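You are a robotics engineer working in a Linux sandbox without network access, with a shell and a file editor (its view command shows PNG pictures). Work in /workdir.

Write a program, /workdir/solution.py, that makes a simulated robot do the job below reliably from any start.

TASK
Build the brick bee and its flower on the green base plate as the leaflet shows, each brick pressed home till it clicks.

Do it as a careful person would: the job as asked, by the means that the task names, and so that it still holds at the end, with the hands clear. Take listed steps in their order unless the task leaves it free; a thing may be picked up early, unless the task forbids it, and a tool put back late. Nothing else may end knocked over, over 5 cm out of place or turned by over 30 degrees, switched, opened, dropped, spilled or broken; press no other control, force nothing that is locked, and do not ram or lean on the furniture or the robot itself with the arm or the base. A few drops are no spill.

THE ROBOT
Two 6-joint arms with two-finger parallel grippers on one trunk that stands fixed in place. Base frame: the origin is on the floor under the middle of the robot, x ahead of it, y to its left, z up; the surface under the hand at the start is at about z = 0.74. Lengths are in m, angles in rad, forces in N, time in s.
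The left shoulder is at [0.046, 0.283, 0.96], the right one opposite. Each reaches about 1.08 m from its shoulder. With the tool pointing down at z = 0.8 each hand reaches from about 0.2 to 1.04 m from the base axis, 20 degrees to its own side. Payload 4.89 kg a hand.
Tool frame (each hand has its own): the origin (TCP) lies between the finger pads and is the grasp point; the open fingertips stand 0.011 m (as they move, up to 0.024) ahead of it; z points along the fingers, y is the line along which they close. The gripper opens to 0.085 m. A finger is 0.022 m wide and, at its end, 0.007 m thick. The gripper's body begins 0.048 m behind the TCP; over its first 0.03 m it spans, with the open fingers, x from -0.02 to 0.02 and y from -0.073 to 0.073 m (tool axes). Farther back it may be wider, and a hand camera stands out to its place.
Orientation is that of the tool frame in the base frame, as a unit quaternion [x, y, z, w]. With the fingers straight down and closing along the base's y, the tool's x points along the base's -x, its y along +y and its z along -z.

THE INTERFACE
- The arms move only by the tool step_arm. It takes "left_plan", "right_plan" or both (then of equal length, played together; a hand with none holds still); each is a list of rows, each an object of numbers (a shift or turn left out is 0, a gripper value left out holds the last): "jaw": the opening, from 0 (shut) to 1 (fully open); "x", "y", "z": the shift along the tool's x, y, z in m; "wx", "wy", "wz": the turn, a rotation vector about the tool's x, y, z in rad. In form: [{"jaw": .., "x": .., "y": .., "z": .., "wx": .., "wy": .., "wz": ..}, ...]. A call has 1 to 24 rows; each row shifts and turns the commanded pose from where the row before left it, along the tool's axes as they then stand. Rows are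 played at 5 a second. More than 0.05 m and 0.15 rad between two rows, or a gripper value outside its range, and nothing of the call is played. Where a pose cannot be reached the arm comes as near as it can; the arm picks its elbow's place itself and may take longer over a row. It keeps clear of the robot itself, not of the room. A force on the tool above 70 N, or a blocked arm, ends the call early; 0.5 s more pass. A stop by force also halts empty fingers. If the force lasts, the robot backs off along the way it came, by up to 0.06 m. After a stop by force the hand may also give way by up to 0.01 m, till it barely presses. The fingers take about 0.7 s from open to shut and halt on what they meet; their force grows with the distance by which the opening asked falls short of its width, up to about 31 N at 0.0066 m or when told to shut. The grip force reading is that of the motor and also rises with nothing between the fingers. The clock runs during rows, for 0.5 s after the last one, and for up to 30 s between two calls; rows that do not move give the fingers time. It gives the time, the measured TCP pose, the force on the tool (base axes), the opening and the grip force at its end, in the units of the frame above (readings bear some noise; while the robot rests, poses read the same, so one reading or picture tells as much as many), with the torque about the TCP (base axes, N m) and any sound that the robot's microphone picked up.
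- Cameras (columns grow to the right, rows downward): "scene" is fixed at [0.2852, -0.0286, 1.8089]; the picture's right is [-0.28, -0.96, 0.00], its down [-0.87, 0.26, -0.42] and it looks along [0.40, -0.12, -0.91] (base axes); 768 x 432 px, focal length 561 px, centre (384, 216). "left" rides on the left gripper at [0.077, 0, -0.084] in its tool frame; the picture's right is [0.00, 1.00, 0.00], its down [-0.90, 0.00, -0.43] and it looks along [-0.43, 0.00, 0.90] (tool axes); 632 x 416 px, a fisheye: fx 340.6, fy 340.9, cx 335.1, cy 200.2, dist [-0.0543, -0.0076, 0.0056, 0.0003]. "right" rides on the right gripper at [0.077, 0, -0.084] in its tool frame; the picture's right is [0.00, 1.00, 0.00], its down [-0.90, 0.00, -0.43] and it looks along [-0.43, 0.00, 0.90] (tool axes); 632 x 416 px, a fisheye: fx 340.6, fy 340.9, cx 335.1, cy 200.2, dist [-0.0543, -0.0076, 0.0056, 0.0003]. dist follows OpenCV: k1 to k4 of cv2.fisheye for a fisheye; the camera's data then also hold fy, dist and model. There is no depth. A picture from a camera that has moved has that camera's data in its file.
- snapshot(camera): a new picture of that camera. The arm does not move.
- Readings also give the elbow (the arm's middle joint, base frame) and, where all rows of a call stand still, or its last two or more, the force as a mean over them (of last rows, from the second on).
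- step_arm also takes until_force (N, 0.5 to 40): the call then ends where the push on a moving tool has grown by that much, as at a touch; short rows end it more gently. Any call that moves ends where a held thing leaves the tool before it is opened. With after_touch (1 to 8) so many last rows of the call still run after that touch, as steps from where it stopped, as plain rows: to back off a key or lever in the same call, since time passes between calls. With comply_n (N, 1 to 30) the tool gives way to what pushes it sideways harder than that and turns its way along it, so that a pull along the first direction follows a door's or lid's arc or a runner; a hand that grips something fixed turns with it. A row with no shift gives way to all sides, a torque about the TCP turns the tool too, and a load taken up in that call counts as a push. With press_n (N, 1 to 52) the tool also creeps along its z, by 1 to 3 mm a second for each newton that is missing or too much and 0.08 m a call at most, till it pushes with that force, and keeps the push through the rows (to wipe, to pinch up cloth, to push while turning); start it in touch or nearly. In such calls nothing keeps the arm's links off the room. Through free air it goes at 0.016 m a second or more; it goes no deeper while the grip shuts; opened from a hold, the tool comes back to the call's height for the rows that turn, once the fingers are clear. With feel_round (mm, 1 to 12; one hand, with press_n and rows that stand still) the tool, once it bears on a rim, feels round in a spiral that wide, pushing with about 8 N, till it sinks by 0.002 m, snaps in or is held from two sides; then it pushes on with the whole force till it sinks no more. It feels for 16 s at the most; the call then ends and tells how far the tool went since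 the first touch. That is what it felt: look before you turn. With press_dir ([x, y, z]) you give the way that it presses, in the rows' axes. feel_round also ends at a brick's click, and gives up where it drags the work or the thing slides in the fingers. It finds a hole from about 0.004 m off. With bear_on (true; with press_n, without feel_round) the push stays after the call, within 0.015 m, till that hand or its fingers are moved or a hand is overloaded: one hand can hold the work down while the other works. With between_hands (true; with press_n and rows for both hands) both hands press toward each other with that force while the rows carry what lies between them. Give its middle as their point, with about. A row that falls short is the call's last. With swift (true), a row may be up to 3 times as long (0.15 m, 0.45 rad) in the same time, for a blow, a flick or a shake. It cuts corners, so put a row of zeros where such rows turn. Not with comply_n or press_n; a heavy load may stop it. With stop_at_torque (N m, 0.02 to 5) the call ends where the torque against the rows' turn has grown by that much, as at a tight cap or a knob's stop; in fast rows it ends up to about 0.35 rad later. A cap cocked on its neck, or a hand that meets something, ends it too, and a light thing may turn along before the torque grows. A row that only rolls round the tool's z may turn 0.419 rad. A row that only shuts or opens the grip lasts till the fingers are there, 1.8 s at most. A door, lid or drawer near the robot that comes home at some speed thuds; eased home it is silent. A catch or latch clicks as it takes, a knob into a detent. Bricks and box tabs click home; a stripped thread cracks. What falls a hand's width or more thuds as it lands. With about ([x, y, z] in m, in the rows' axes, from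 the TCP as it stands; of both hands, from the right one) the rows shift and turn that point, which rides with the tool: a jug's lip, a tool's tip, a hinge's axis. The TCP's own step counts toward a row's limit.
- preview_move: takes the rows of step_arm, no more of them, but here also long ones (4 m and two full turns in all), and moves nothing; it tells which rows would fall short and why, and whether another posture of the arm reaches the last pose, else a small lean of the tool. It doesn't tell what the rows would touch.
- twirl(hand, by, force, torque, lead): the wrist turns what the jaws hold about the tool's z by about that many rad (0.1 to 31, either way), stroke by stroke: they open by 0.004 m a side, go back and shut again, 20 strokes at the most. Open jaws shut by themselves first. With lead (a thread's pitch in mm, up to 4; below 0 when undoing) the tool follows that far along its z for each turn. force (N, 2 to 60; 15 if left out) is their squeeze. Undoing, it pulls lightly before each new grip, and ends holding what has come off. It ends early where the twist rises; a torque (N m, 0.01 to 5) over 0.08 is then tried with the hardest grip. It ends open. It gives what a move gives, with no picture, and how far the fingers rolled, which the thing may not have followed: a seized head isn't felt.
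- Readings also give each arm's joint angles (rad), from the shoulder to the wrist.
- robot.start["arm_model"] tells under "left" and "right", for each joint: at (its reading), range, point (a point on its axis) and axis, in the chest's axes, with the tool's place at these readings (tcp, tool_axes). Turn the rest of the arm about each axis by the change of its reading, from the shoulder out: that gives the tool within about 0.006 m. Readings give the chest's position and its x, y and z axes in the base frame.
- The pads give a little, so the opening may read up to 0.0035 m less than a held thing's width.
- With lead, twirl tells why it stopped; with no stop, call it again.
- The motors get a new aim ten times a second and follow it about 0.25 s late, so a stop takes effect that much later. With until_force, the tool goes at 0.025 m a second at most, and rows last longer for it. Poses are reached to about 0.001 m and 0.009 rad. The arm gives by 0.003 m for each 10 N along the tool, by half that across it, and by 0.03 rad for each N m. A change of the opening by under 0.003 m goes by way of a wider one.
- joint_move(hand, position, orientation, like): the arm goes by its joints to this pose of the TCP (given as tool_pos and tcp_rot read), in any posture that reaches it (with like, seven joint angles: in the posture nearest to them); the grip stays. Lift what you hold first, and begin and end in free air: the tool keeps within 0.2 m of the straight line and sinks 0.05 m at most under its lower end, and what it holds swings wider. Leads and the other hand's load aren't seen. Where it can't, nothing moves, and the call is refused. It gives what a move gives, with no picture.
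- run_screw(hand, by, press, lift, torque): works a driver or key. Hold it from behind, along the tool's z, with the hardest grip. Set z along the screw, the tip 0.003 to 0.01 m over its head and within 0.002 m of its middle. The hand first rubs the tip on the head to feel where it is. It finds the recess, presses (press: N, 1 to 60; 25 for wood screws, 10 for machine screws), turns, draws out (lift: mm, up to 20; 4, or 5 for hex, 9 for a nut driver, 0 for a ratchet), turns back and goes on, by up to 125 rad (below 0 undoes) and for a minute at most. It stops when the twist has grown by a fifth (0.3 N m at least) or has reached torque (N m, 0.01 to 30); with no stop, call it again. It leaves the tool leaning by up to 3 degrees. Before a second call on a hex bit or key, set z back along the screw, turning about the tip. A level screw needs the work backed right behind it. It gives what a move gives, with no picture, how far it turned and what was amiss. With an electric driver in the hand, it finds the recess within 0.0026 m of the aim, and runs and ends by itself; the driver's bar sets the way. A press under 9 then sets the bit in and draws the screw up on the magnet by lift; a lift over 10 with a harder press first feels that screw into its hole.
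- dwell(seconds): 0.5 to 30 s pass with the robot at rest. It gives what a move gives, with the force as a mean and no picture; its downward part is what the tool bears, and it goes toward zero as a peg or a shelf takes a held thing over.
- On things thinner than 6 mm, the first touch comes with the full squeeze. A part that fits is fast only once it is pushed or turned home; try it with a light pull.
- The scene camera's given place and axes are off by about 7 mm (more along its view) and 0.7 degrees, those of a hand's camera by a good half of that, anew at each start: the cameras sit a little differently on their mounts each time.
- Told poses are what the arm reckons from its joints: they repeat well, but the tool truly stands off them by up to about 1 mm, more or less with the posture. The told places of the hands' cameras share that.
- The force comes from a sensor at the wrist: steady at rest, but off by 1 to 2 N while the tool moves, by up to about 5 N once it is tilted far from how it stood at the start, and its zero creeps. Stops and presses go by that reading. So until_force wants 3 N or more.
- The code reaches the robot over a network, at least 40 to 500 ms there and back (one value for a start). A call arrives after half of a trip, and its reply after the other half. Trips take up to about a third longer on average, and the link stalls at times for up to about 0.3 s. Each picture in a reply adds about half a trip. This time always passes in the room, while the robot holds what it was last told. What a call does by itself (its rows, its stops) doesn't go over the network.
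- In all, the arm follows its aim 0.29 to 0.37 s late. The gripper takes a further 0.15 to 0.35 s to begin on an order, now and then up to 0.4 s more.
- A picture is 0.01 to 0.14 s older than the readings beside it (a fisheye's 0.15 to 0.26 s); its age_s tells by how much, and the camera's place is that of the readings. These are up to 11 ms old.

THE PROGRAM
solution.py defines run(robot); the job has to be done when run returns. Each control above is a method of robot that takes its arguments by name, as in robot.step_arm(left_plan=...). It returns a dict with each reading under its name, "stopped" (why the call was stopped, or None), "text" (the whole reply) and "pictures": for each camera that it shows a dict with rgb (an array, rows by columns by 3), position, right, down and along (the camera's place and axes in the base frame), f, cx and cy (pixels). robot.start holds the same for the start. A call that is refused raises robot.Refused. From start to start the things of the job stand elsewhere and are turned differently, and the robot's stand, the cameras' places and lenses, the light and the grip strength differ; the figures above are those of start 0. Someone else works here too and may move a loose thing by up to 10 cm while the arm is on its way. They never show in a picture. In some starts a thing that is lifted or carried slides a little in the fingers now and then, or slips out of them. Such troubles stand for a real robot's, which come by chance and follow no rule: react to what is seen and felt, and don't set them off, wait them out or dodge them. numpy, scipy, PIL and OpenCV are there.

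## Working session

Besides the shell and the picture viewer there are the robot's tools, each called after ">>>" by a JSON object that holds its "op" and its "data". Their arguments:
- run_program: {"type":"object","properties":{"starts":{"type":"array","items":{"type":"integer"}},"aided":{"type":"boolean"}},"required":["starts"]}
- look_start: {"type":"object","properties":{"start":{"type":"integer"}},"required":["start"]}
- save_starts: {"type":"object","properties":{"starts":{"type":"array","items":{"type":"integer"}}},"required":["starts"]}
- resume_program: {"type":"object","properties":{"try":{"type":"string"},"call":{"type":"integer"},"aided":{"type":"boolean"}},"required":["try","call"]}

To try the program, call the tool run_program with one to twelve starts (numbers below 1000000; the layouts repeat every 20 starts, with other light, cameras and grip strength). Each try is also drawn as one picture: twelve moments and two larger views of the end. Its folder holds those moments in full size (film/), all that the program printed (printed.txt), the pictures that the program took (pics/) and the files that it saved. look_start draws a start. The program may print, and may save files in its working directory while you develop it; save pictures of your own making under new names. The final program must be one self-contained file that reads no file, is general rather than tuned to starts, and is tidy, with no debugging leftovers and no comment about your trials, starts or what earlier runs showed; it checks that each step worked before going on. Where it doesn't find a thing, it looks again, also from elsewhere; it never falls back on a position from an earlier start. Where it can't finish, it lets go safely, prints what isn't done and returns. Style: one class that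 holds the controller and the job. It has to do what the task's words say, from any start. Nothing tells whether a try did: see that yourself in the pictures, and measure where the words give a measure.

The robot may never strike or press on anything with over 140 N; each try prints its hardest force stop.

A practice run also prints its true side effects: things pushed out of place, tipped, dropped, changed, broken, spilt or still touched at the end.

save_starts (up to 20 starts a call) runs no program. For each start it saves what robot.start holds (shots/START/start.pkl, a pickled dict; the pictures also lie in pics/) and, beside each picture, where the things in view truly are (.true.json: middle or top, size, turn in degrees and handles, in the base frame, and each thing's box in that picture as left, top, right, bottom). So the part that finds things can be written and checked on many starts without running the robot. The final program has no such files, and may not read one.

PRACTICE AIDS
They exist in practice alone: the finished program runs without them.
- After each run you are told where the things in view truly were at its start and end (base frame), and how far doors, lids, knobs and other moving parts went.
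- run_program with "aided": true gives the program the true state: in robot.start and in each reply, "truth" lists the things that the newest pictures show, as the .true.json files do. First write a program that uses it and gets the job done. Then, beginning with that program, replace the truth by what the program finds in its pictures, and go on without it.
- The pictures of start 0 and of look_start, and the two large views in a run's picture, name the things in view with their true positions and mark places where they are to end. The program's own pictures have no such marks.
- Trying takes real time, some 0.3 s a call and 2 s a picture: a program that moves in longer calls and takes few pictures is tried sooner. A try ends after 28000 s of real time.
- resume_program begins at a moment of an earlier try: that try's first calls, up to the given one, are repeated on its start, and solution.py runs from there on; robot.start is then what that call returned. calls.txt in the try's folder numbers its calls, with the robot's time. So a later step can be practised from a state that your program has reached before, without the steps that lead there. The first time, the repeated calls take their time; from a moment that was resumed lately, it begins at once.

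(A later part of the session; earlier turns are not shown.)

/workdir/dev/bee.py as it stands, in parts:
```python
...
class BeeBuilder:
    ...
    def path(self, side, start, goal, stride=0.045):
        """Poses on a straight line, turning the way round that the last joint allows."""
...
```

>>> {"op": "run_program", "data": {"starts": [200,222,243,264,285,306,328,349,370,391]}}

```text
start 200: the program ran to its end; ended at 1147 s after 616 calls; force stops 0; side effects: none; picture: runs/026_start200/film.png
truly, at the start (base frame, m): green base plate middle [0.8, -0.114, 0.754], turned -103.0 degrees; black two-by-four brick middle [0.679, -0.195, 0.761], turned -12.0 degrees; black two-by-four brick middle [0.689, 0.133, 0.761], turned -24.0 degrees; light green round brick middle [0.886, -0.349, 0.761], turned 43.0 degrees; pink round brick middle [0.598, -0.129, 0.757], turned -54.0 degrees; black two-by-eight building plate middle [0.933, 0.245, 0.754], turned 169.0 degrees; yellow two-by-two brick middle [0.871, -0.246, 0.761], turned 145.0 degrees; black two-by-two brick middle [0.672, -0.422, 0.761], turned 168.0 degrees; yellow two-by-two brick middle [0.642, 0.017, 0.761], turned 15.0 degrees; brown two-by-two brick middle [0.622, -0.053, 0.761], turned 136.0 degrees; yellow two-by-two sloped brick middle [0.865, -0.455, 0.761], turned -96.0 degrees; black two-by-two brick middle [0.894, -0.106, 0.761], turned -7.0 degrees; yellow two-by-two brick middle [0.896, 0.154, 0.761], turned -78.0 degrees; brown two-by-two brick middle [0.782, 0.084, 0.761], turned 64.0 degrees; white two-by-six building plate middle [0.728, -0.331, 0.754], turned -95.0 degrees; white two-by-six building plate middle [0.718, 0.323, 0.752], turned 108.0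 degrees
truly, at the end (base frame, m): green base plate middle [0.789, -0.12, 0.754], turned -104.0 degrees; black two-by-four brick middle [0.785, -0.135, 0.767], turned -14.0 degrees; black two-by-four brick middle [0.8, -0.073, 0.767], turned -14.0 degrees; light green round brick middle [0.742, -0.174, 0.767], turned 77.0 degrees; pink round brick middle [0.742, -0.174, 0.786], turned -14.0 degrees; black two-by-eight building plate middle [0.792, -0.104, 0.78], turned -104.0 degrees; yellow two-by-two brick middle [0.804, -0.057, 0.793], turned -104.0 degrees; black two-by-two brick middle [0.796, -0.089, 0.793], turned -104.0 degrees; yellow two-by-two brick middle [0.789, -0.12, 0.793], turned 76.0 degrees; brown two-by-two brick middle [0.781, -0.151, 0.812], turned 166.0 degrees; yellow two-by-two sloped brick middle [0.804, -0.057, 0.812], turned 76.0 degrees; black two-by-two brick middle [0.796, -0.088, 0.812], turned 76.0 degrees; yellow two-by-two brick middle [0.788, -0.12, 0.812], turned -13.0 degrees; brown two-by-two brick middle [0.781, -0.151, 0.793], turned 166.0 degrees; white two-by-six building plate middle [0.796, -0.088, 0.825], turned 166.0 degrees; white two-by-six building plate middle [0.788, -0.12, 0.825], turned 167.0 degrees
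The bee and its flower are built.

start 222: the program ran to its end; ended at 1231 s after 710 calls; force stops 0; side effects: none; picture: runs/026_start222/film.png
truly, at the start (base frame, m): green base plate middle [0.629, -0.11, 0.754], turned -89.0 degrees; black two-by-four brick middle [0.464, -0.188, 0.761], turned -87.0 degrees; black two-by-four brick middle [0.768, 0.141, 0.761], turned 176.0 degrees; light green round brick middle [0.738, -0.568, 0.752], turned 79.0 degrees; pink round brick middle [0.515, -0.388, 0.761], turned -110.0 degrees; black two-by-eight building plate middle [0.657, 0.265, 0.754], turned -167.0 degrees; yellow two-by-two brick middle [0.505, -0.102, 0.761], turned -134.0 degrees; black two-by-two brick middle [0.681, -0.487, 0.761], turned -139.0 degrees; yellow two-by-two brick middle [0.497, -0.011, 0.761], turned 27.0 degrees; brown two-by-two brick middle [0.623, -0.395, 0.761], turned -84.0 degrees; yellow two-by-two sloped brick middle [0.724, -0.303, 0.761], turned 77.0 degrees; black two-by-two brick middle [0.67, 0.151, 0.761], turned -23.0 degrees; yellow two-by-two brick middle [0.732, -0.212, 0.761], turned 178.0 degrees; brown two-by-two brick middle [0.751, -0.088, 0.761], turned 162.0 degrees; white two-by-six building plate middle [0.536, -0.274, 0.754], turned -63.0 degrees; white two-by-six building plate middle [0.508, 0.123, 0.754], turned -3.0 degrees
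truly, at the end (base frame, m): green base plate middle [0.626, -0.1, 0.754], turned -89.0 degrees; black two-by-four brick middle [0.627, -0.116, 0.767], turned 1.0 degrees; black two-by-four brick middle [0.625, -0.052, 0.767], turned -179.0 degrees; light green round brick middle [0.596, -0.165, 0.767], turned 1.0 degrees; pink round brick middle [0.596, -0.165, 0.786], turned -179.0 degrees; black two-by-eight building plate middle [0.626, -0.084, 0.78], turned 91.0 degrees; yellow two-by-two brick middle [0.625, -0.036, 0.793], turned -179.0 degrees; yellow two-by-two brick middle [0.626, -0.1, 0.812], turned -89.0 degrees; brown two-by-two brick middle [0.627, -0.132, 0.793], turned -179.0 degrees; yellow two-by-two sloped brick middle [0.625, -0.036, 0.812], turned 91.0 degrees; black two-by-two brick middle [0.626, -0.068, 0.793], turned -89.0 degrees; yellow two-by-two brick middle [0.626, -0.1, 0.793], turned 91.0 degrees; brown two-by-two brick middle [0.627, -0.132, 0.812], turned 91.0 degrees; white two-by-six building plate middle [0.626, -0.1, 0.825], turned 1.0 degrees; white two-by-six building plate middle [0.626, -0.068, 0.825], turned 1.0 degrees; black two-by-two building plate middle [0.626, -0.068, 0.831], turned 91.0 degrees
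The bee and its flower are built.

start 243: the program ran to its end; ended at 1101 s after 568 calls; force stops 0; side effects: none; picture: runs/026_start243/film.png
truly, at the start (base frame, m): green base plate middle [0.747, -0.08, 0.754], turned 173.0 degrees; black two-by-four brick middle [0.551, -0.088, 0.761], turned 154.0 degrees; black two-by-four brick middle [0.595, 0.391, 0.757], turned 70.0 degrees; light green round brick middle [0.641, -0.316, 0.761], turned -118.0 degrees; pink round brick middle [0.799, -0.177, 0.761], turned 145.0 degrees; black two-by-eight building plate middle [0.753, 0.278, 0.754], turned 97.0 degrees; yellow two-by-two brick middle [0.551, -0.414, 0.761], turned 15.0 degrees; black two-by-two brick middle [0.786, -0.246, 0.761], turned -53.0 degrees; yellow two-by-two brick middle [0.688, 0.284, 0.761], turned 131.0 degrees; brown two-by-two brick middle [0.487, -0.251, 0.757], turned -43.0 degrees; yellow two-by-two sloped brick middle [0.576, -0.168, 0.761], turned -13.0 degrees; black two-by-two brick middle [0.678, 0.08, 0.761], turned -5.0 degrees; yellow two-by-two brick middle [0.769, 0.042, 0.761], turned 108.0 degrees; brown two-by-two brick middle [0.732, 0.105, 0.761], turned -96.0 degrees; white two-by-six building plate middle [0.75, -0.441, 0.754], turned -149.0 degrees; white two-by-six building plate middle [0.644, 0.16, 0.754], turned -178.0 degrees
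truly, at the end (base frame, m): green base plate middle [0.732, -0.079, 0.754], turned 172.0 degrees; black two-by-four brick middle [0.684, -0.073, 0.767], turned -98.0 degrees; black two-by-four brick middle [0.748, -0.081, 0.767], turned 82.0 degrees; light green round brick middle [0.791, -0.12, 0.767], turned -98.0 degrees; pink round brick middle [0.791, -0.12, 0.786], turned 172.0 degrees; black two-by-eight building plate middle [0.716, -0.077, 0.78], turned 172.0 degrees; black two-by-two brick middle [0.7, -0.075, 0.812], turned -98.0 degrees; yellow two-by-two brick middle [0.732, -0.079, 0.793], turned 172.0 degrees; brown two-by-two brick middle [0.763, -0.084, 0.812], turned -8.0 degrees; yellow two-by-two sloped brick middle [0.668, -0.071, 0.812], turned 172.0 degrees; black two-by-two brick middle [0.7, -0.075, 0.793], turned -8.0 degrees; yellow two-by-two brick middle [0.668, -0.071, 0.793], turned 82.0 degrees; brown two-by-two brick middle [0.763, -0.084, 0.793], turned -98.0 degrees; white two-by-six building plate middle [0.732, -0.079, 0.825], turned -98.0 degrees; white two-by-six building plate middle [0.7, -0.075, 0.825], turned -98.0 degrees; black two-by-two building plate middle [0.7, -0.075, 0.831], turned -98.0 degrees
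The bee and its flower are built.

start 264: the program ran to its end; ended at 1060 s after 599 calls; force stops 0; side effects: none; picture: runs/026_start264/film.png
truly, at the start (base frame, m): green base plate middle [0.833, -0.016, 0.754], turned -153.0 degrees; black two-by-four brick middle [0.704, -0.331, 0.761], turned 107.0 degrees; black two-by-four brick middle [0.875, 0.358, 0.761], turned 117.0 degrees; light green round brick middle [0.632, -0.098, 0.761], turned 125.0 degrees; pink round brick middle [0.736, -0.489, 0.752], turned -105.0 degrees; black two-by-eight building plate middle [0.866, 0.147, 0.754], turned 37.0 degrees; yellow two-by-two brick middle [0.866, -0.318, 0.761], turned 179.0 degrees; black two-by-two brick middle [0.687, -0.168, 0.761], turned 170.0 degrees; yellow two-by-two brick middle [0.586, -0.018, 0.752], turned 169.0 degrees; brown two-by-two brick middle [0.691, -0.087, 0.761], turned 22.0 degrees; yellow two-by-two sloped brick middle [0.656, -0.406, 0.761], turned 169.0 degrees; black two-by-two brick middle [0.64, 0.157, 0.761], turned -8.0 degrees; yellow two-by-two brick middle [0.641, -0.02, 0.761], turned 102.0 degrees; brown two-by-two brick middle [0.591, 0.175, 0.752], turned 0.0 degrees; white two-by-six building plate middle [0.843, -0.247, 0.754], turned -3.0 degrees; white two-by-six building plate middle [0.697, 0.454, 0.745], turned 146.0 degrees
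truly, at the end (base frame, m): green base plate middle [0.801, 0.002, 0.754], turned -153.0 degrees; black two-by-four brick middle [0.786, -0.005, 0.767], turned 117.0 degrees; black two-by-four brick middle [0.844, 0.024, 0.767], turned 117.0 degrees; light green round brick middle [0.729, 0.002, 0.767], turned 117.0 degrees; pink round brick middle [0.729, 0.002, 0.786], turned -63.0 degrees; black two-by-eight building plate middle [0.815, 0.009, 0.78], turned 27.0 degrees; yellow two-by-two brick middle [0.801, 0.002, 0.793], turned -153.0 degrees; black two-by-two brick middle [0.829, 0.016, 0.793], turned -153.0 degrees; yellow two-by-two brick middle [0.801, 0.002, 0.812], turned -153.0 degrees; brown two-by-two brick middle [0.772, -0.012, 0.812], turned 27.0 degrees; yellow two-by-two sloped brick middle [0.858, 0.031, 0.812], turned 27.0 degrees; brown two-by-two brick middle [0.772, -0.012, 0.793], turned 27.0 degrees; white two-by-six building plate middle [0.829, 0.016, 0.825], turned -63.0 degrees; white two-by-six building plate middle [0.801, 0.002, 0.825], turned 117.0 degrees; black two-by-two building plate middle [0.829, 0.016, 0.831], turned 27.0 degrees; yellow two-by-two building plate middle [0.801, 0.002, 0.831], turned -153.0 degrees
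The bee and its flower are built.

start 285: the program ran to its end; ended at 1076 s after 569 calls; force stops 0; side effects: none; picture: runs/026_start285/film.png
truly, at the start (base frame, m): green base plate middle [0.595, -0.067, 0.754], turned -51.0 degrees; black two-by-four brick middle [0.747, -0.056, 0.761], turned -16.0 degrees; black two-by-four brick middle [0.625, 0.12, 0.761], turned 174.0 degrees; light green round brick middle [0.726, -0.542, 0.752], turned 73.0 degrees; pink round brick middle [0.53, -0.24, 0.761], turned -101.0 degrees; black two-by-eight building plate middle [0.693, 0.261, 0.754], turned -120.0 degrees; yellow two-by-two brick middle [0.751, -0.368, 0.761], turned -15.0 degrees; black two-by-two brick middle [0.691, -0.256, 0.761], turned 1.0 degrees; yellow two-by-two brick middle [0.552, 0.226, 0.761], turned -169.0 degrees; brown two-by-two brick middle [0.782, 0.019, 0.761], turned 109.0 degrees; yellow two-by-two sloped brick middle [0.665, -0.327, 0.761], turned 135.0 degrees; black two-by-two brick middle [0.81, 0.219, 0.761], turned 84.0 degrees; yellow two-by-two brick middle [0.489, 0.253, 0.752], turned -10.0 degrees; brown two-by-two brick middle [0.541, 0.152, 0.761], turned -16.0 degrees; white two-by-six building plate middle [0.794, -0.277, 0.754], turned 27.0 degrees; white two-by-six building plate middle [0.731, 0.101, 0.754], turned -158.0 degrees
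truly, at the end (base frame, m): green base plate middle [0.582, -0.062, 0.754], turned -52.0 degrees; black two-by-four brick middle [0.572, -0.049, 0.767], turned 38.0 degrees; black two-by-four brick middle [0.612, -0.099, 0.767], turned -142.0 degrees; light green round brick middle [0.568, 0.009, 0.767], turned 38.0 degrees; pink round brick middle [0.568, 0.009, 0.786], turned -142.0 degrees; black two-by-eight building plate middle [0.592, -0.074, 0.78], turned 128.0 degrees; yellow two-by-two brick middle [0.582, -0.062, 0.793], turned -52.0 degrees; black two-by-two brick middle [0.602, -0.087, 0.793], turned -52.0 degrees; yellow two-by-two brick middle [0.622, -0.112, 0.793], turned 128.0 degrees; brown two-by-two brick middle [0.562, -0.036, 0.793], turned 38.0 degrees; yellow two-by-two sloped brick middle [0.622, -0.112, 0.812], turned -52.0 degrees; black two-by-two brick middle [0.602, -0.087, 0.812], turned 38.0 degrees; brown two-by-two brick middle [0.562, -0.036, 0.812], turned -52.0 degrees; white two-by-six building plate middle [0.602, -0.087, 0.825], turned 38.0 degrees; white two-by-six building plate middle [0.582, -0.062, 0.825], turned -142.0 degrees; black two-by-two building plate middle [0.602, -0.087, 0.831], turned 128.0 degrees
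The bee and its flower are built.

start 306: the program ran to its end; ended at 1311 s after 637 calls; force stops 0; side effects: none; picture: runs/026_start306/film.png
truly, at the start (base frame, m): green base plate middle [0.682, 0.029, 0.754], turned -89.0 degrees; black two-by-four brick middle [0.506, -0.353, 0.76], turned -46.0 degrees; black two-by-four brick middle [0.587, 0.149, 0.761], turned 77.0 degrees; light green round brick middle [0.501, -0.25, 0.756], turned -173.0 degrees; pink round brick middle [0.767, -0.187, 0.761], turned 66.0 degrees; black two-by-eight building plate middle [0.782, 0.303, 0.754], turned -173.0 degrees; yellow two-by-two brick middle [0.729, -0.352, 0.761], turned 121.0 degrees; black two-by-two brick middle [0.774, -0.275, 0.761], turned -170.0 degrees; yellow two-by-two brick middle [0.676, 0.426, 0.761], turned -27.0 degrees; brown two-by-two brick middle [0.617, -0.336, 0.761], turned 5.0 degrees; yellow two-by-two sloped brick middle [0.549, -0.055, 0.761], turned 18.0 degrees; black two-by-two brick middle [0.762, 0.446, 0.761], turned -174.0 degrees; yellow two-by-two brick middle [0.805, -0.017, 0.761], turned 24.0 degrees; brown two-by-two brick middle [0.75, 0.196, 0.761], turned -179.0 degrees; white two-by-six building plate middle [0.707, -0.161, 0.754], turned 98.0 degrees; white two-by-six building plate middle [0.68, 0.318, 0.754], turned 82.0 degrees
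truly, at the end (base frame, m): green base plate middle [0.675, 0.028, 0.754], turned -89.0 degrees; black two-by-four brick middle [0.676, -0.02, 0.767], turned 1.0 degrees; black two-by-four brick middle [0.675, 0.044, 0.767], turned 1.0 degrees; light green round brick middle [0.706, 0.092, 0.767], turned 91.0 degrees; pink round brick middle [0.706, 0.092, 0.786], turned 1.0 degrees; black two-by-eight building plate middle [0.676, 0.012, 0.78], turned 91.0 degrees; yellow two-by-two brick middle [0.676, -0.036, 0.793], turned 1.0 degrees; black two-by-two brick middle [0.676, -0.004, 0.793], turned 91.0 degrees; brown two-by-two brick middle [0.675, 0.059, 0.812], turned 91.0 degrees; yellow two-by-two sloped brick middle [0.677, -0.036, 0.812], turned -89.0 degrees; black two-by-two brick middle [0.676, -0.004, 0.812], turned -89.0 degrees; yellow two-by-two brick middle [0.675, 0.028, 0.793], turned -89.0 degrees; brown two-by-two brick middle [0.675, 0.06, 0.793], turned 91.0 degrees; white two-by-six building plate middle [0.676, -0.005, 0.825], turned -179.0 degrees; white two-by-six building plate middle [0.675, 0.028, 0.825], turned 1.0 degrees; black two-by-two building plate middle [0.676, -0.005, 0.831], turned -179.0 degrees
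The bee and its flower are built.

start 328: the program ran to its end; ended at 990 s after 575 calls; force stops 0; side effects: none; picture: runs/026_start328/film.png
truly, at the start (base frame, m): green base plate middle [0.745, -0.144, 0.754], turned 109.0 degrees; black two-by-four brick middle [0.536, -0.423, 0.761], turned -151.0 degrees; black two-by-four brick middle [0.801, 0.066, 0.761], turned 168.0 degrees; light green round brick middle [0.592, -0.49, 0.761], turned 167.0 degrees; pink round brick middle [0.607, -0.412, 0.761], turned -168.0 degrees; black two-by-eight building plate middle [0.742, 0.265, 0.754], turned -150.0 degrees; yellow two-by-two brick middle [0.676, -0.519, 0.761], turned 29.0 degrees; black two-by-two brick middle [0.659, -0.269, 0.761], turned -68.0 degrees; yellow two-by-two brick middle [0.624, 0.048, 0.761], turned -41.0 degrees; brown two-by-two brick middle [0.512, -0.173, 0.761], turned -81.0 degrees; yellow two-by-two sloped brick middle [0.743, -0.347, 0.761], turned -143.0 degrees; black two-by-two brick middle [0.767, 0.125, 0.761], turned -36.0 degrees; yellow two-by-two brick middle [0.615, 0.15, 0.761], turned -174.0 degrees; brown two-by-two brick middle [0.493, -0.051, 0.756], turned 82.0 degrees; white two-by-six building plate middle [0.597, -0.131, 0.754], turned 89.0 degrees; white two-by-six building plate middle [0.644, 0.402, 0.745], turned -6.0 degrees
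truly, at the end (base frame, m): green base plate middle [0.733, -0.136, 0.754], turned 108.0 degrees; black two-by-four brick middle [0.718, -0.09, 0.767], turned -162.0 degrees; black two-by-four brick middle [0.738, -0.151, 0.767], turned -162.0 degrees; light green round brick middle [0.722, -0.207, 0.767], turned 108.0 degrees; pink round brick middle [0.722, -0.207, 0.786], turned 108.0 degrees; black two-by-eight building plate middle [0.728, -0.121, 0.78], turned 108.0 degrees; yellow two-by-two brick middle [0.733, -0.136, 0.812], turned -72.0 degrees; yellow two-by-two brick middle [0.733, -0.136, 0.793], turned -72.0 degrees; brown two-by-two brick middle [0.742, -0.167, 0.793], turned -162.0 degrees; yellow two-by-two sloped brick middle [0.713, -0.075, 0.812], turned 108.0 degrees; black two-by-two brick middle [0.723, -0.106, 0.793], turned -72.0 degrees; yellow two-by-two brick middle [0.713, -0.075, 0.793], turned 108.0 degrees; brown two-by-two brick middle [0.742, -0.167, 0.812], turned 18.0 degrees; white two-by-six building plate middle [0.723, -0.105, 0.825], turned 18.0 degrees; white two-by-six building plate middle [0.733, -0.136, 0.825], turned 18.0 degrees; black two-by-two building plate middle [0.723, -0.105, 0.831], turned -72.0 degrees
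The bee and its flower are built.

start 349: the program ran to its end; ended at 1713 s after 820 calls; force stops 0; side effects: none; picture: runs/026_start349/film.png
truly, at the start (base frame, m): green base plate middle [0.651, -0.095, 0.754], turned 34.0 degrees; black two-by-four brick middle [0.638, -0.469, 0.761], turned 68.0 degrees; black two-by-four brick middle [0.506, 0.315, 0.761], turned 81.0 degrees; light green round brick middle [0.454, -0.03, 0.761], turned -78.0 degrees; pink round brick middle [0.374, -0.211, 0.752], turned -116.0 degrees; black two-by-eight building plate middle [0.704, 0.073, 0.754], turned 82.0 degrees; yellow two-by-two brick middle [0.458, -0.093, 0.761], turned -106.0 degrees; black two-by-two brick middle [0.513, -0.284, 0.761], turned -106.0 degrees; yellow two-by-two brick middle [0.387, -0.044, 0.752], turned 153.0 degrees; brown two-by-two brick middle [0.41, -0.276, 0.761], turned -8.0 degrees; yellow two-by-two sloped brick middle [0.417, -0.145, 0.761], turned -2.0 degrees; black two-by-two brick middle [0.392, 0.145, 0.757], turned 129.0 degrees; yellow two-by-two brick middle [0.595, 0.058, 0.761], turned 26.0 degrees; brown two-by-two brick middle [0.469, -0.146, 0.761], turned 77.0 degrees; white two-by-six building plate middle [0.66, -0.265, 0.754], turned -106.0 degrees; white two-by-six building plate middle [0.454, 0.414, 0.745], turned -23.0 degrees
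truly, at the end (base frame, m): green base plate middle [0.63, -0.105, 0.754], turned 35.0 degrees; black two-by-four brick middle [0.643, -0.096, 0.767], turned -55.0 degrees; black two-by-four brick middle [0.591, -0.133, 0.767], turned -55.0 degrees; light green round brick middle [0.701, -0.095, 0.767], turned -55.0 degrees; pink round brick middle [0.701, -0.095, 0.786], turned -55.0 degrees; black two-by-eight building plate middle [0.617, -0.115, 0.78], turned 35.0 degrees; yellow two-by-two brick middle [0.63, -0.105, 0.793], turned -145.0 degrees; black two-by-two brick middle [0.604, -0.124, 0.812], turned -55.0 degrees; brown two-by-two brick middle [0.656, -0.087, 0.793], turned 35.0 degrees; yellow two-by-two sloped brick middle [0.578, -0.142, 0.812], turned -145.0 degrees; black two-by-two brick middle [0.604, -0.124, 0.793], turned 125.0 degrees; yellow two-by-two brick middle [0.577, -0.142, 0.793], turned 35.0 degrees; brown two-by-two brick middle [0.656, -0.087, 0.812], turned 125.0 degrees; white two-by-six building plate middle [0.604, -0.124, 0.825], turned 125.0 degrees; white two-by-six building plate middle [0.63, -0.105, 0.825], turned -55.0 degrees; black two-by-two building plate middle [0.604, -0.124, 0.831], turned -145.0 degrees
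The bee and its flower are built.

start 370: the program ran to its end; ended at 1406 s after 652 calls; force stops 0; side effects: none; picture: runs/026_start370/film.png
truly, at the start (base frame, m): green base plate middle [0.679, -0.11, 0.754], turned -89.0 degrees; black two-by-four brick middle [0.578, -0.509, 0.761], turned 38.0 degrees; black two-by-four brick middle [0.803, 0.03, 0.761], turned -179.0 degrees; light green round brick middle [0.748, -0.373, 0.761], turned -39.0 degrees; pink round brick middle [0.501, -0.45, 0.757], turned 102.0 degrees; black two-by-eight building plate middle [0.777, 0.14, 0.754], turned 150.0 degrees; yellow two-by-two brick middle [0.477, -0.217, 0.752], turned -41.0 degrees; black two-by-two brick middle [0.819, -0.2, 0.761], turned 109.0 degrees; yellow two-by-two brick middle [0.524, 0.019, 0.761], turned -89.0 degrees; brown two-by-two brick middle [0.519, -0.299, 0.761], turned -145.0 degrees; yellow two-by-two sloped brick middle [0.611, -0.321, 0.761], turned 14.0 degrees; black two-by-two brick middle [0.581, -0.075, 0.761], turned 169.0 degrees; yellow two-by-two brick middle [0.772, 0.294, 0.761], turned 150.0 degrees; brown two-by-two brick middle [0.737, 0.026, 0.761], turned 165.0 degrees; white two-by-six building plate middle [0.723, -0.258, 0.754], turned 92.0 degrees; white two-by-six building plate middle [0.546, 0.288, 0.754], turned 165.0 degrees
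truly, at the end (base frame, m): green base plate middle [0.669, -0.104, 0.754], turned -89.0 degrees; black two-by-four brick middle [0.669, -0.056, 0.767], turned 1.0 degrees; black two-by-four brick middle [0.67, -0.12, 0.767], turned -179.0 degrees; light green round brick middle [0.639, -0.168, 0.767], turned -89.0 degrees; pink round brick middle [0.639, -0.168, 0.786], turned 1.0 degrees; black two-by-eight building plate middle [0.669, -0.088, 0.78], turned 91.0 degrees; yellow two-by-two brick middle [0.669, -0.104, 0.793], turned -89.0 degrees; yellow two-by-two brick middle [0.668, -0.04, 0.793], turned -179.0 degrees; brown two-by-two brick middle [0.67, -0.136, 0.812], turned 91.0 degrees; yellow two-by-two sloped brick middle [0.668, -0.04, 0.812], turned 92.0 degrees; black two-by-two brick middle [0.669, -0.072, 0.793], turned 91.0 degrees; yellow two-by-two brick middle [0.669, -0.104, 0.812], turned 91.0 degrees; brown two-by-two brick middle [0.67, -0.136, 0.793], turned 91.0 degrees; white two-by-six building plate middle [0.669, -0.104, 0.825], turned -179.0 degrees; white two-by-six building plate middle [0.669, -0.072, 0.825], turned -179.0 degrees; black two-by-two building plate middle [0.669, -0.072, 0.831], turned -179.0 degrees
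The bee and its flower are built.

start 391: the program ran to its end; ended at 1455 s after 802 calls; force stops 0; side effects: none; picture: runs/026_start391/film.png
truly, at the start (base frame, m): green base plate middle [0.758, -0.049, 0.754], turned -51.0 degrees; black two-by-four brick middle [0.747, -0.276, 0.761], turned 73.0 degrees; black two-by-four brick middle [0.614, -0.013, 0.761], turned 136.0 degrees; light green round brick middle [0.611, -0.316, 0.761], turned -104.0 degrees; pink round brick middle [0.775, -0.372, 0.761], turned 27.0 degrees; black two-by-eight building plate middle [0.794, 0.299, 0.754], turned 107.0 degrees; yellow two-by-two brick middle [0.54, -0.267, 0.756], turned -109.0 degrees; black two-by-two brick middle [0.729, -0.445, 0.761], turned 139.0 degrees; yellow two-by-two brick middle [0.54, 0.028, 0.756], turned -50.0 degrees; brown two-by-two brick middle [0.543, -0.405, 0.757], turned 38.0 degrees; yellow two-by-two sloped brick middle [0.66, -0.488, 0.759], turned 53.0 degrees; black two-by-two brick middle [0.543, 0.244, 0.757], turned 108.0 degrees; yellow two-by-two brick middle [0.617, -0.123, 0.761], turned 139.0 degrees; brown two-by-two brick middle [0.617, 0.357, 0.761], turned -32.0 degrees; white two-by-six building plate middle [0.828, -0.206, 0.754], turned -81.0 degrees; white two-by-six building plate middle [0.665, 0.105, 0.754], turned -81.0 degrees
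truly, at the end (base frame, m): green base plate middle [0.752, -0.052, 0.754], turned -51.0 degrees; black two-by-four brick middle [0.782, -0.089, 0.767], turned 39.0 degrees; black two-by-four brick middle [0.742, -0.04, 0.767], turned -141.0 degrees; light green round brick middle [0.736, 0.018, 0.767], turned -141.0 degrees; pink round brick middle [0.736, 0.018, 0.786], turned -50.0 degrees; black two-by-eight building plate middle [0.762, -0.064, 0.78], turned 129.0 degrees; yellow two-by-two brick middle [0.752, -0.052, 0.812], turned -140.0 degrees; black two-by-two brick middle [0.772, -0.077, 0.812], turned 129.0 degrees; yellow two-by-two brick middle [0.752, -0.052, 0.793], turned -141.0 degrees; brown two-by-two brick middle [0.732, -0.027, 0.793], turned -50.0 degrees; yellow two-by-two sloped brick middle [0.793, -0.101, 0.812], turned -50.0 degrees; black two-by-two brick middle [0.772, -0.077, 0.793], turned 40.0 degrees; yellow two-by-two brick middle [0.793, -0.101, 0.793], turned 130.0 degrees; brown two-by-two brick middle [0.732, -0.027, 0.812], turned -51.0 degrees; white two-by-six building plate middle [0.752, -0.052, 0.825], turned 40.0 degrees; white two-by-six building plate middle [0.772, -0.077, 0.825], turned 40.0 degrees
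The bee and its flower are built.
```

```bash
cd /workdir/runs; ls 026_start349 026_start349/film; ls 026_start349/pics | wc -l; ls 026_start349/pics | tail -4; tail -5 026_start349/calls.txt | cut -c1-300; python3 -c "
from PIL import Image; import glob
for f in sorted(glob.glob('026_start349/film/*'))[-3:]: print(f, Image.open(f).size)"
```

```text
026_start349:
calls.txt
film
film.png
pics
printed.txt
solution.py

026_start349/film:
00_0s.png
01_45s.png
02_101s.png
03_191s.png
04_303s.png
05_471s.png
06_656s.png
07_851s.png
08_1004s.png
09_1165s.png
10_1394s.png
11_1713s.png
506
838_left.json
838_left.png
849_left.json
849_left.png
816 1701.4 s step_arm
817 1703.0 s step_arm
818 1705.5 s step_arm
819 1707.2 s step_arm
820 1712.7 s step_arm
026_start349/film/09_1165s.png (640, 400)
026_start349/film/10_1394s.png (640, 400)
026_start349/film/11_1713s.png (640, 400)
```

View /workdir/runs/026_start349/film.png

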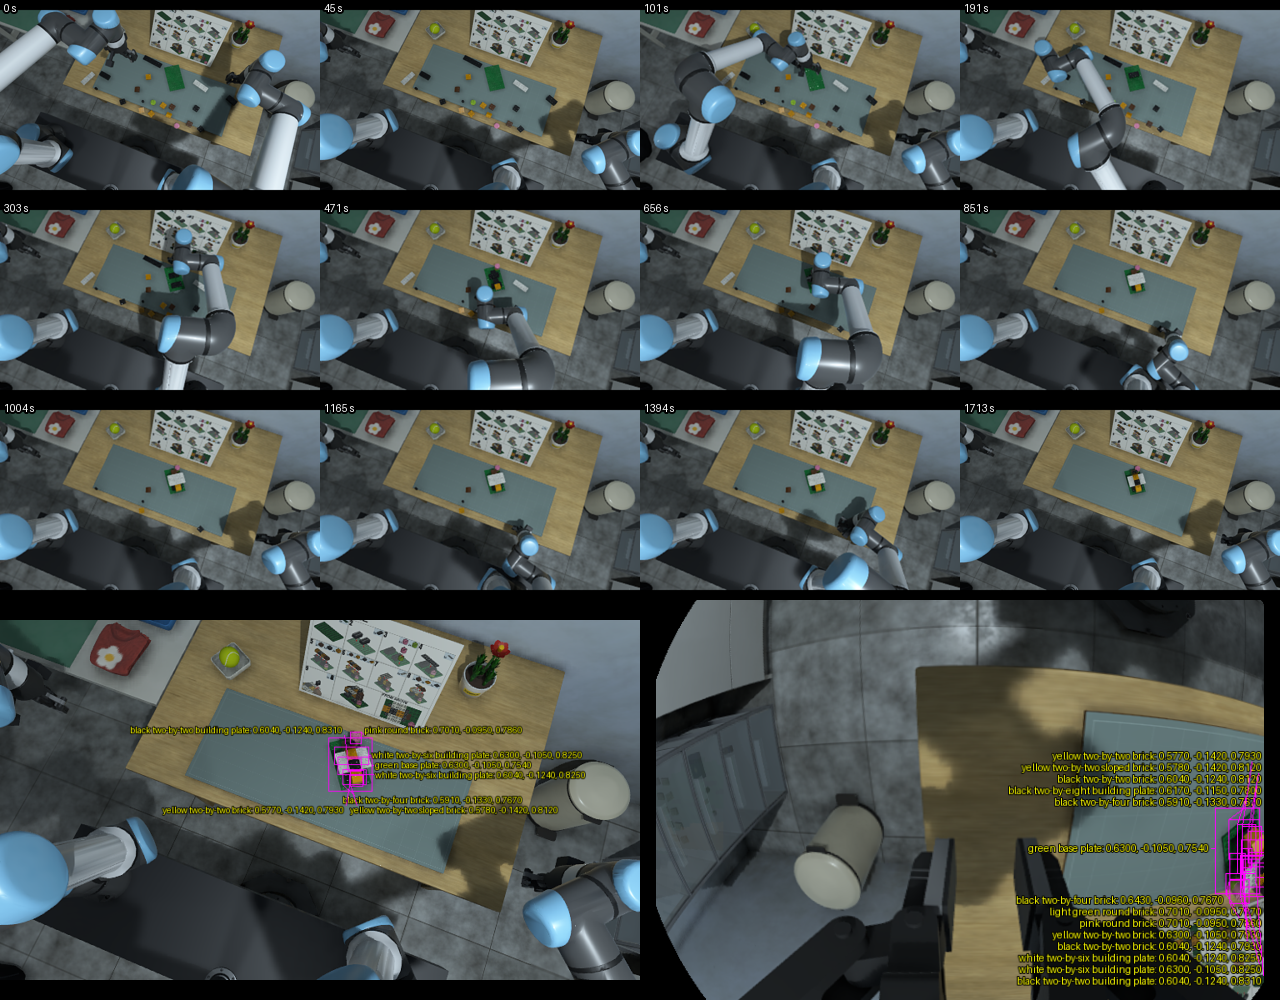

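```bash
cd /workdir/dev; cat > ends.py <<'E'
import sys,glob,cv2,numpy as np,os
tiles=[]
for d in sorted(glob.glob('/workdir/runs/%s_*'%sys.argv[1])):
    fs=sorted(glob.glob(d+'/pics/*.png'),key=lambda f:int(os.path.basename(f).split('_')[0]))
    print(os.path.basename(d),len(fs),'scene pics at',[os.path.basename(f).split('_')[0] for f in fs if 'scene' in f])
    im=cv2.imread(fs[-1])[70:350,175:495]; im=np.clip(255*(im/np.percentile(im,99.5))**0.7,0,255).astype(np.uint8)
    t=cv2.resize(im,None,fx=1.3,fy=1.3,interpolation=cv2.INTER_CUBIC); cv2.putText(t,d.split('start')[-1],(5,25),0,0.8,(0,0,255),2); tiles.append(t)
while len(tiles)%4: tiles.append(tiles[0]*0)
cv2.imwrite('/workdir/tmp/ends_%s.png'%sys.argv[1],np.vstack([np.hstack(tiles[i:i+4]) for i in range(0,len(tiles),4)]))
E
python3 ends.py 026; cat /workdir/runs/026_start349/pics/838_left.json; sed -n 1,5p /workdir/runs/026_start349/calls.txt
```

```text
026_start200 155 scene pics at ['000', '037']
026_start222 206 scene pics at ['000', '037', '117', '648', '702']
026_start243 147 scene pics at ['000', '037']
026_start264 149 scene pics at ['000', '035']
026_start285 147 scene pics at ['000', '037']
026_start306 187 scene pics at ['000', '037', '380', '520']
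026_start328 147 scene pics at ['000', '035']
026_start349 253 scene pics at ['000', '037', '494', '549', '596', '648', '700']
026_start370 176 scene pics at ['000', '037', '401']
026_start391 246 scene pics at ['000', '036', '193', '234', '682', '732', '774']
{"position": [0.6112, -0.0383, 0.9638], "right": [0.8166, 0.5772, 0.0015], "down": [0.5214, -0.7388, 0.427], "along": [0.2476, -0.3479, -0.9042], "f": 340.6, "cx": 335.1, "cy": 200.2, "fy": 340.9, "dist": [-0.0543, -0.0076, 0.0056, 0.0003], "model": "fisheye", "age_s": 0.208}1 2.6 s step_arm
2 3.8 s step_arm
3 6.5 s step_arm
4 6.8 s snapshot
5 9.7 s step_arm
```

View /workdir/tmp/ends_026.png

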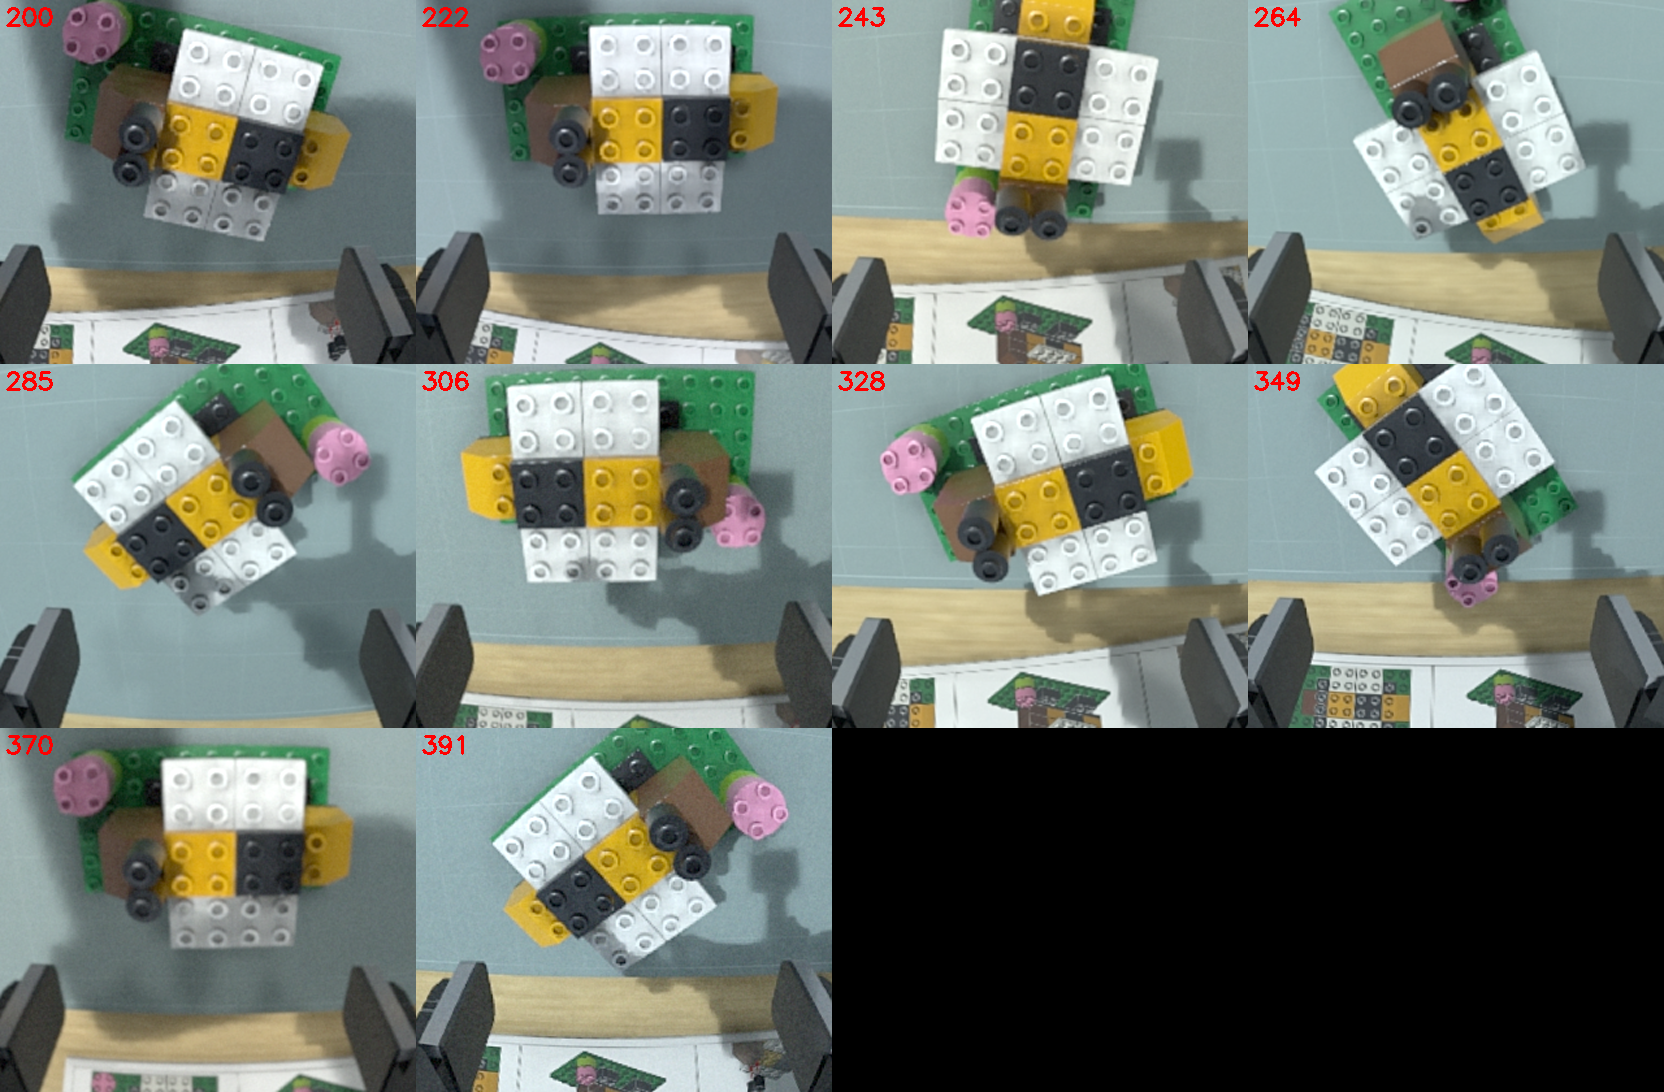

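```bash
cd /workdir/dev; cat > troubles.py <<'E'
import sys,glob,cv2,numpy as np,os
rows=[]
for s in sys.argv[2:]:
    d='/workdir/runs/%s_start%s'%(sys.argv[1],s)
    fs=sorted(glob.glob(d+'/pics/*.png'),key=lambda f:int(os.path.basename(f).split('_')[0]))
    for i in [i for i,f in enumerate(fs) if 'scene' in f][2:]:
        row=[]
        for k in (i-15,i-14,i-13,i+1,i+2,i+3):
            im=cv2.imread(fs[k]); im=im[90:416,165:505]; im=np.clip(255*(im/np.percentile(im,99.5))**0.7,0,255).astype(np.uint8)
            t=cv2.resize(im,(270,250),interpolation=cv2.INTER_AREA); cv2.putText(t,s+' '+os.path.basename(fs[k])[:5],(5,20),0,0.6,(0,0,255),2); row.append(t)
        rows.append(np.hstack(row))
cv2.imwrite('/workdir/tmp/tr_%s.png'%'_'.join(sys.argv[2:]),np.vstack(rows))
E
python3 troubles.py 026 222 306 370; python3 troubles.py 026 349; python3 troubles.py 026 391
```

```text
(no output)
```

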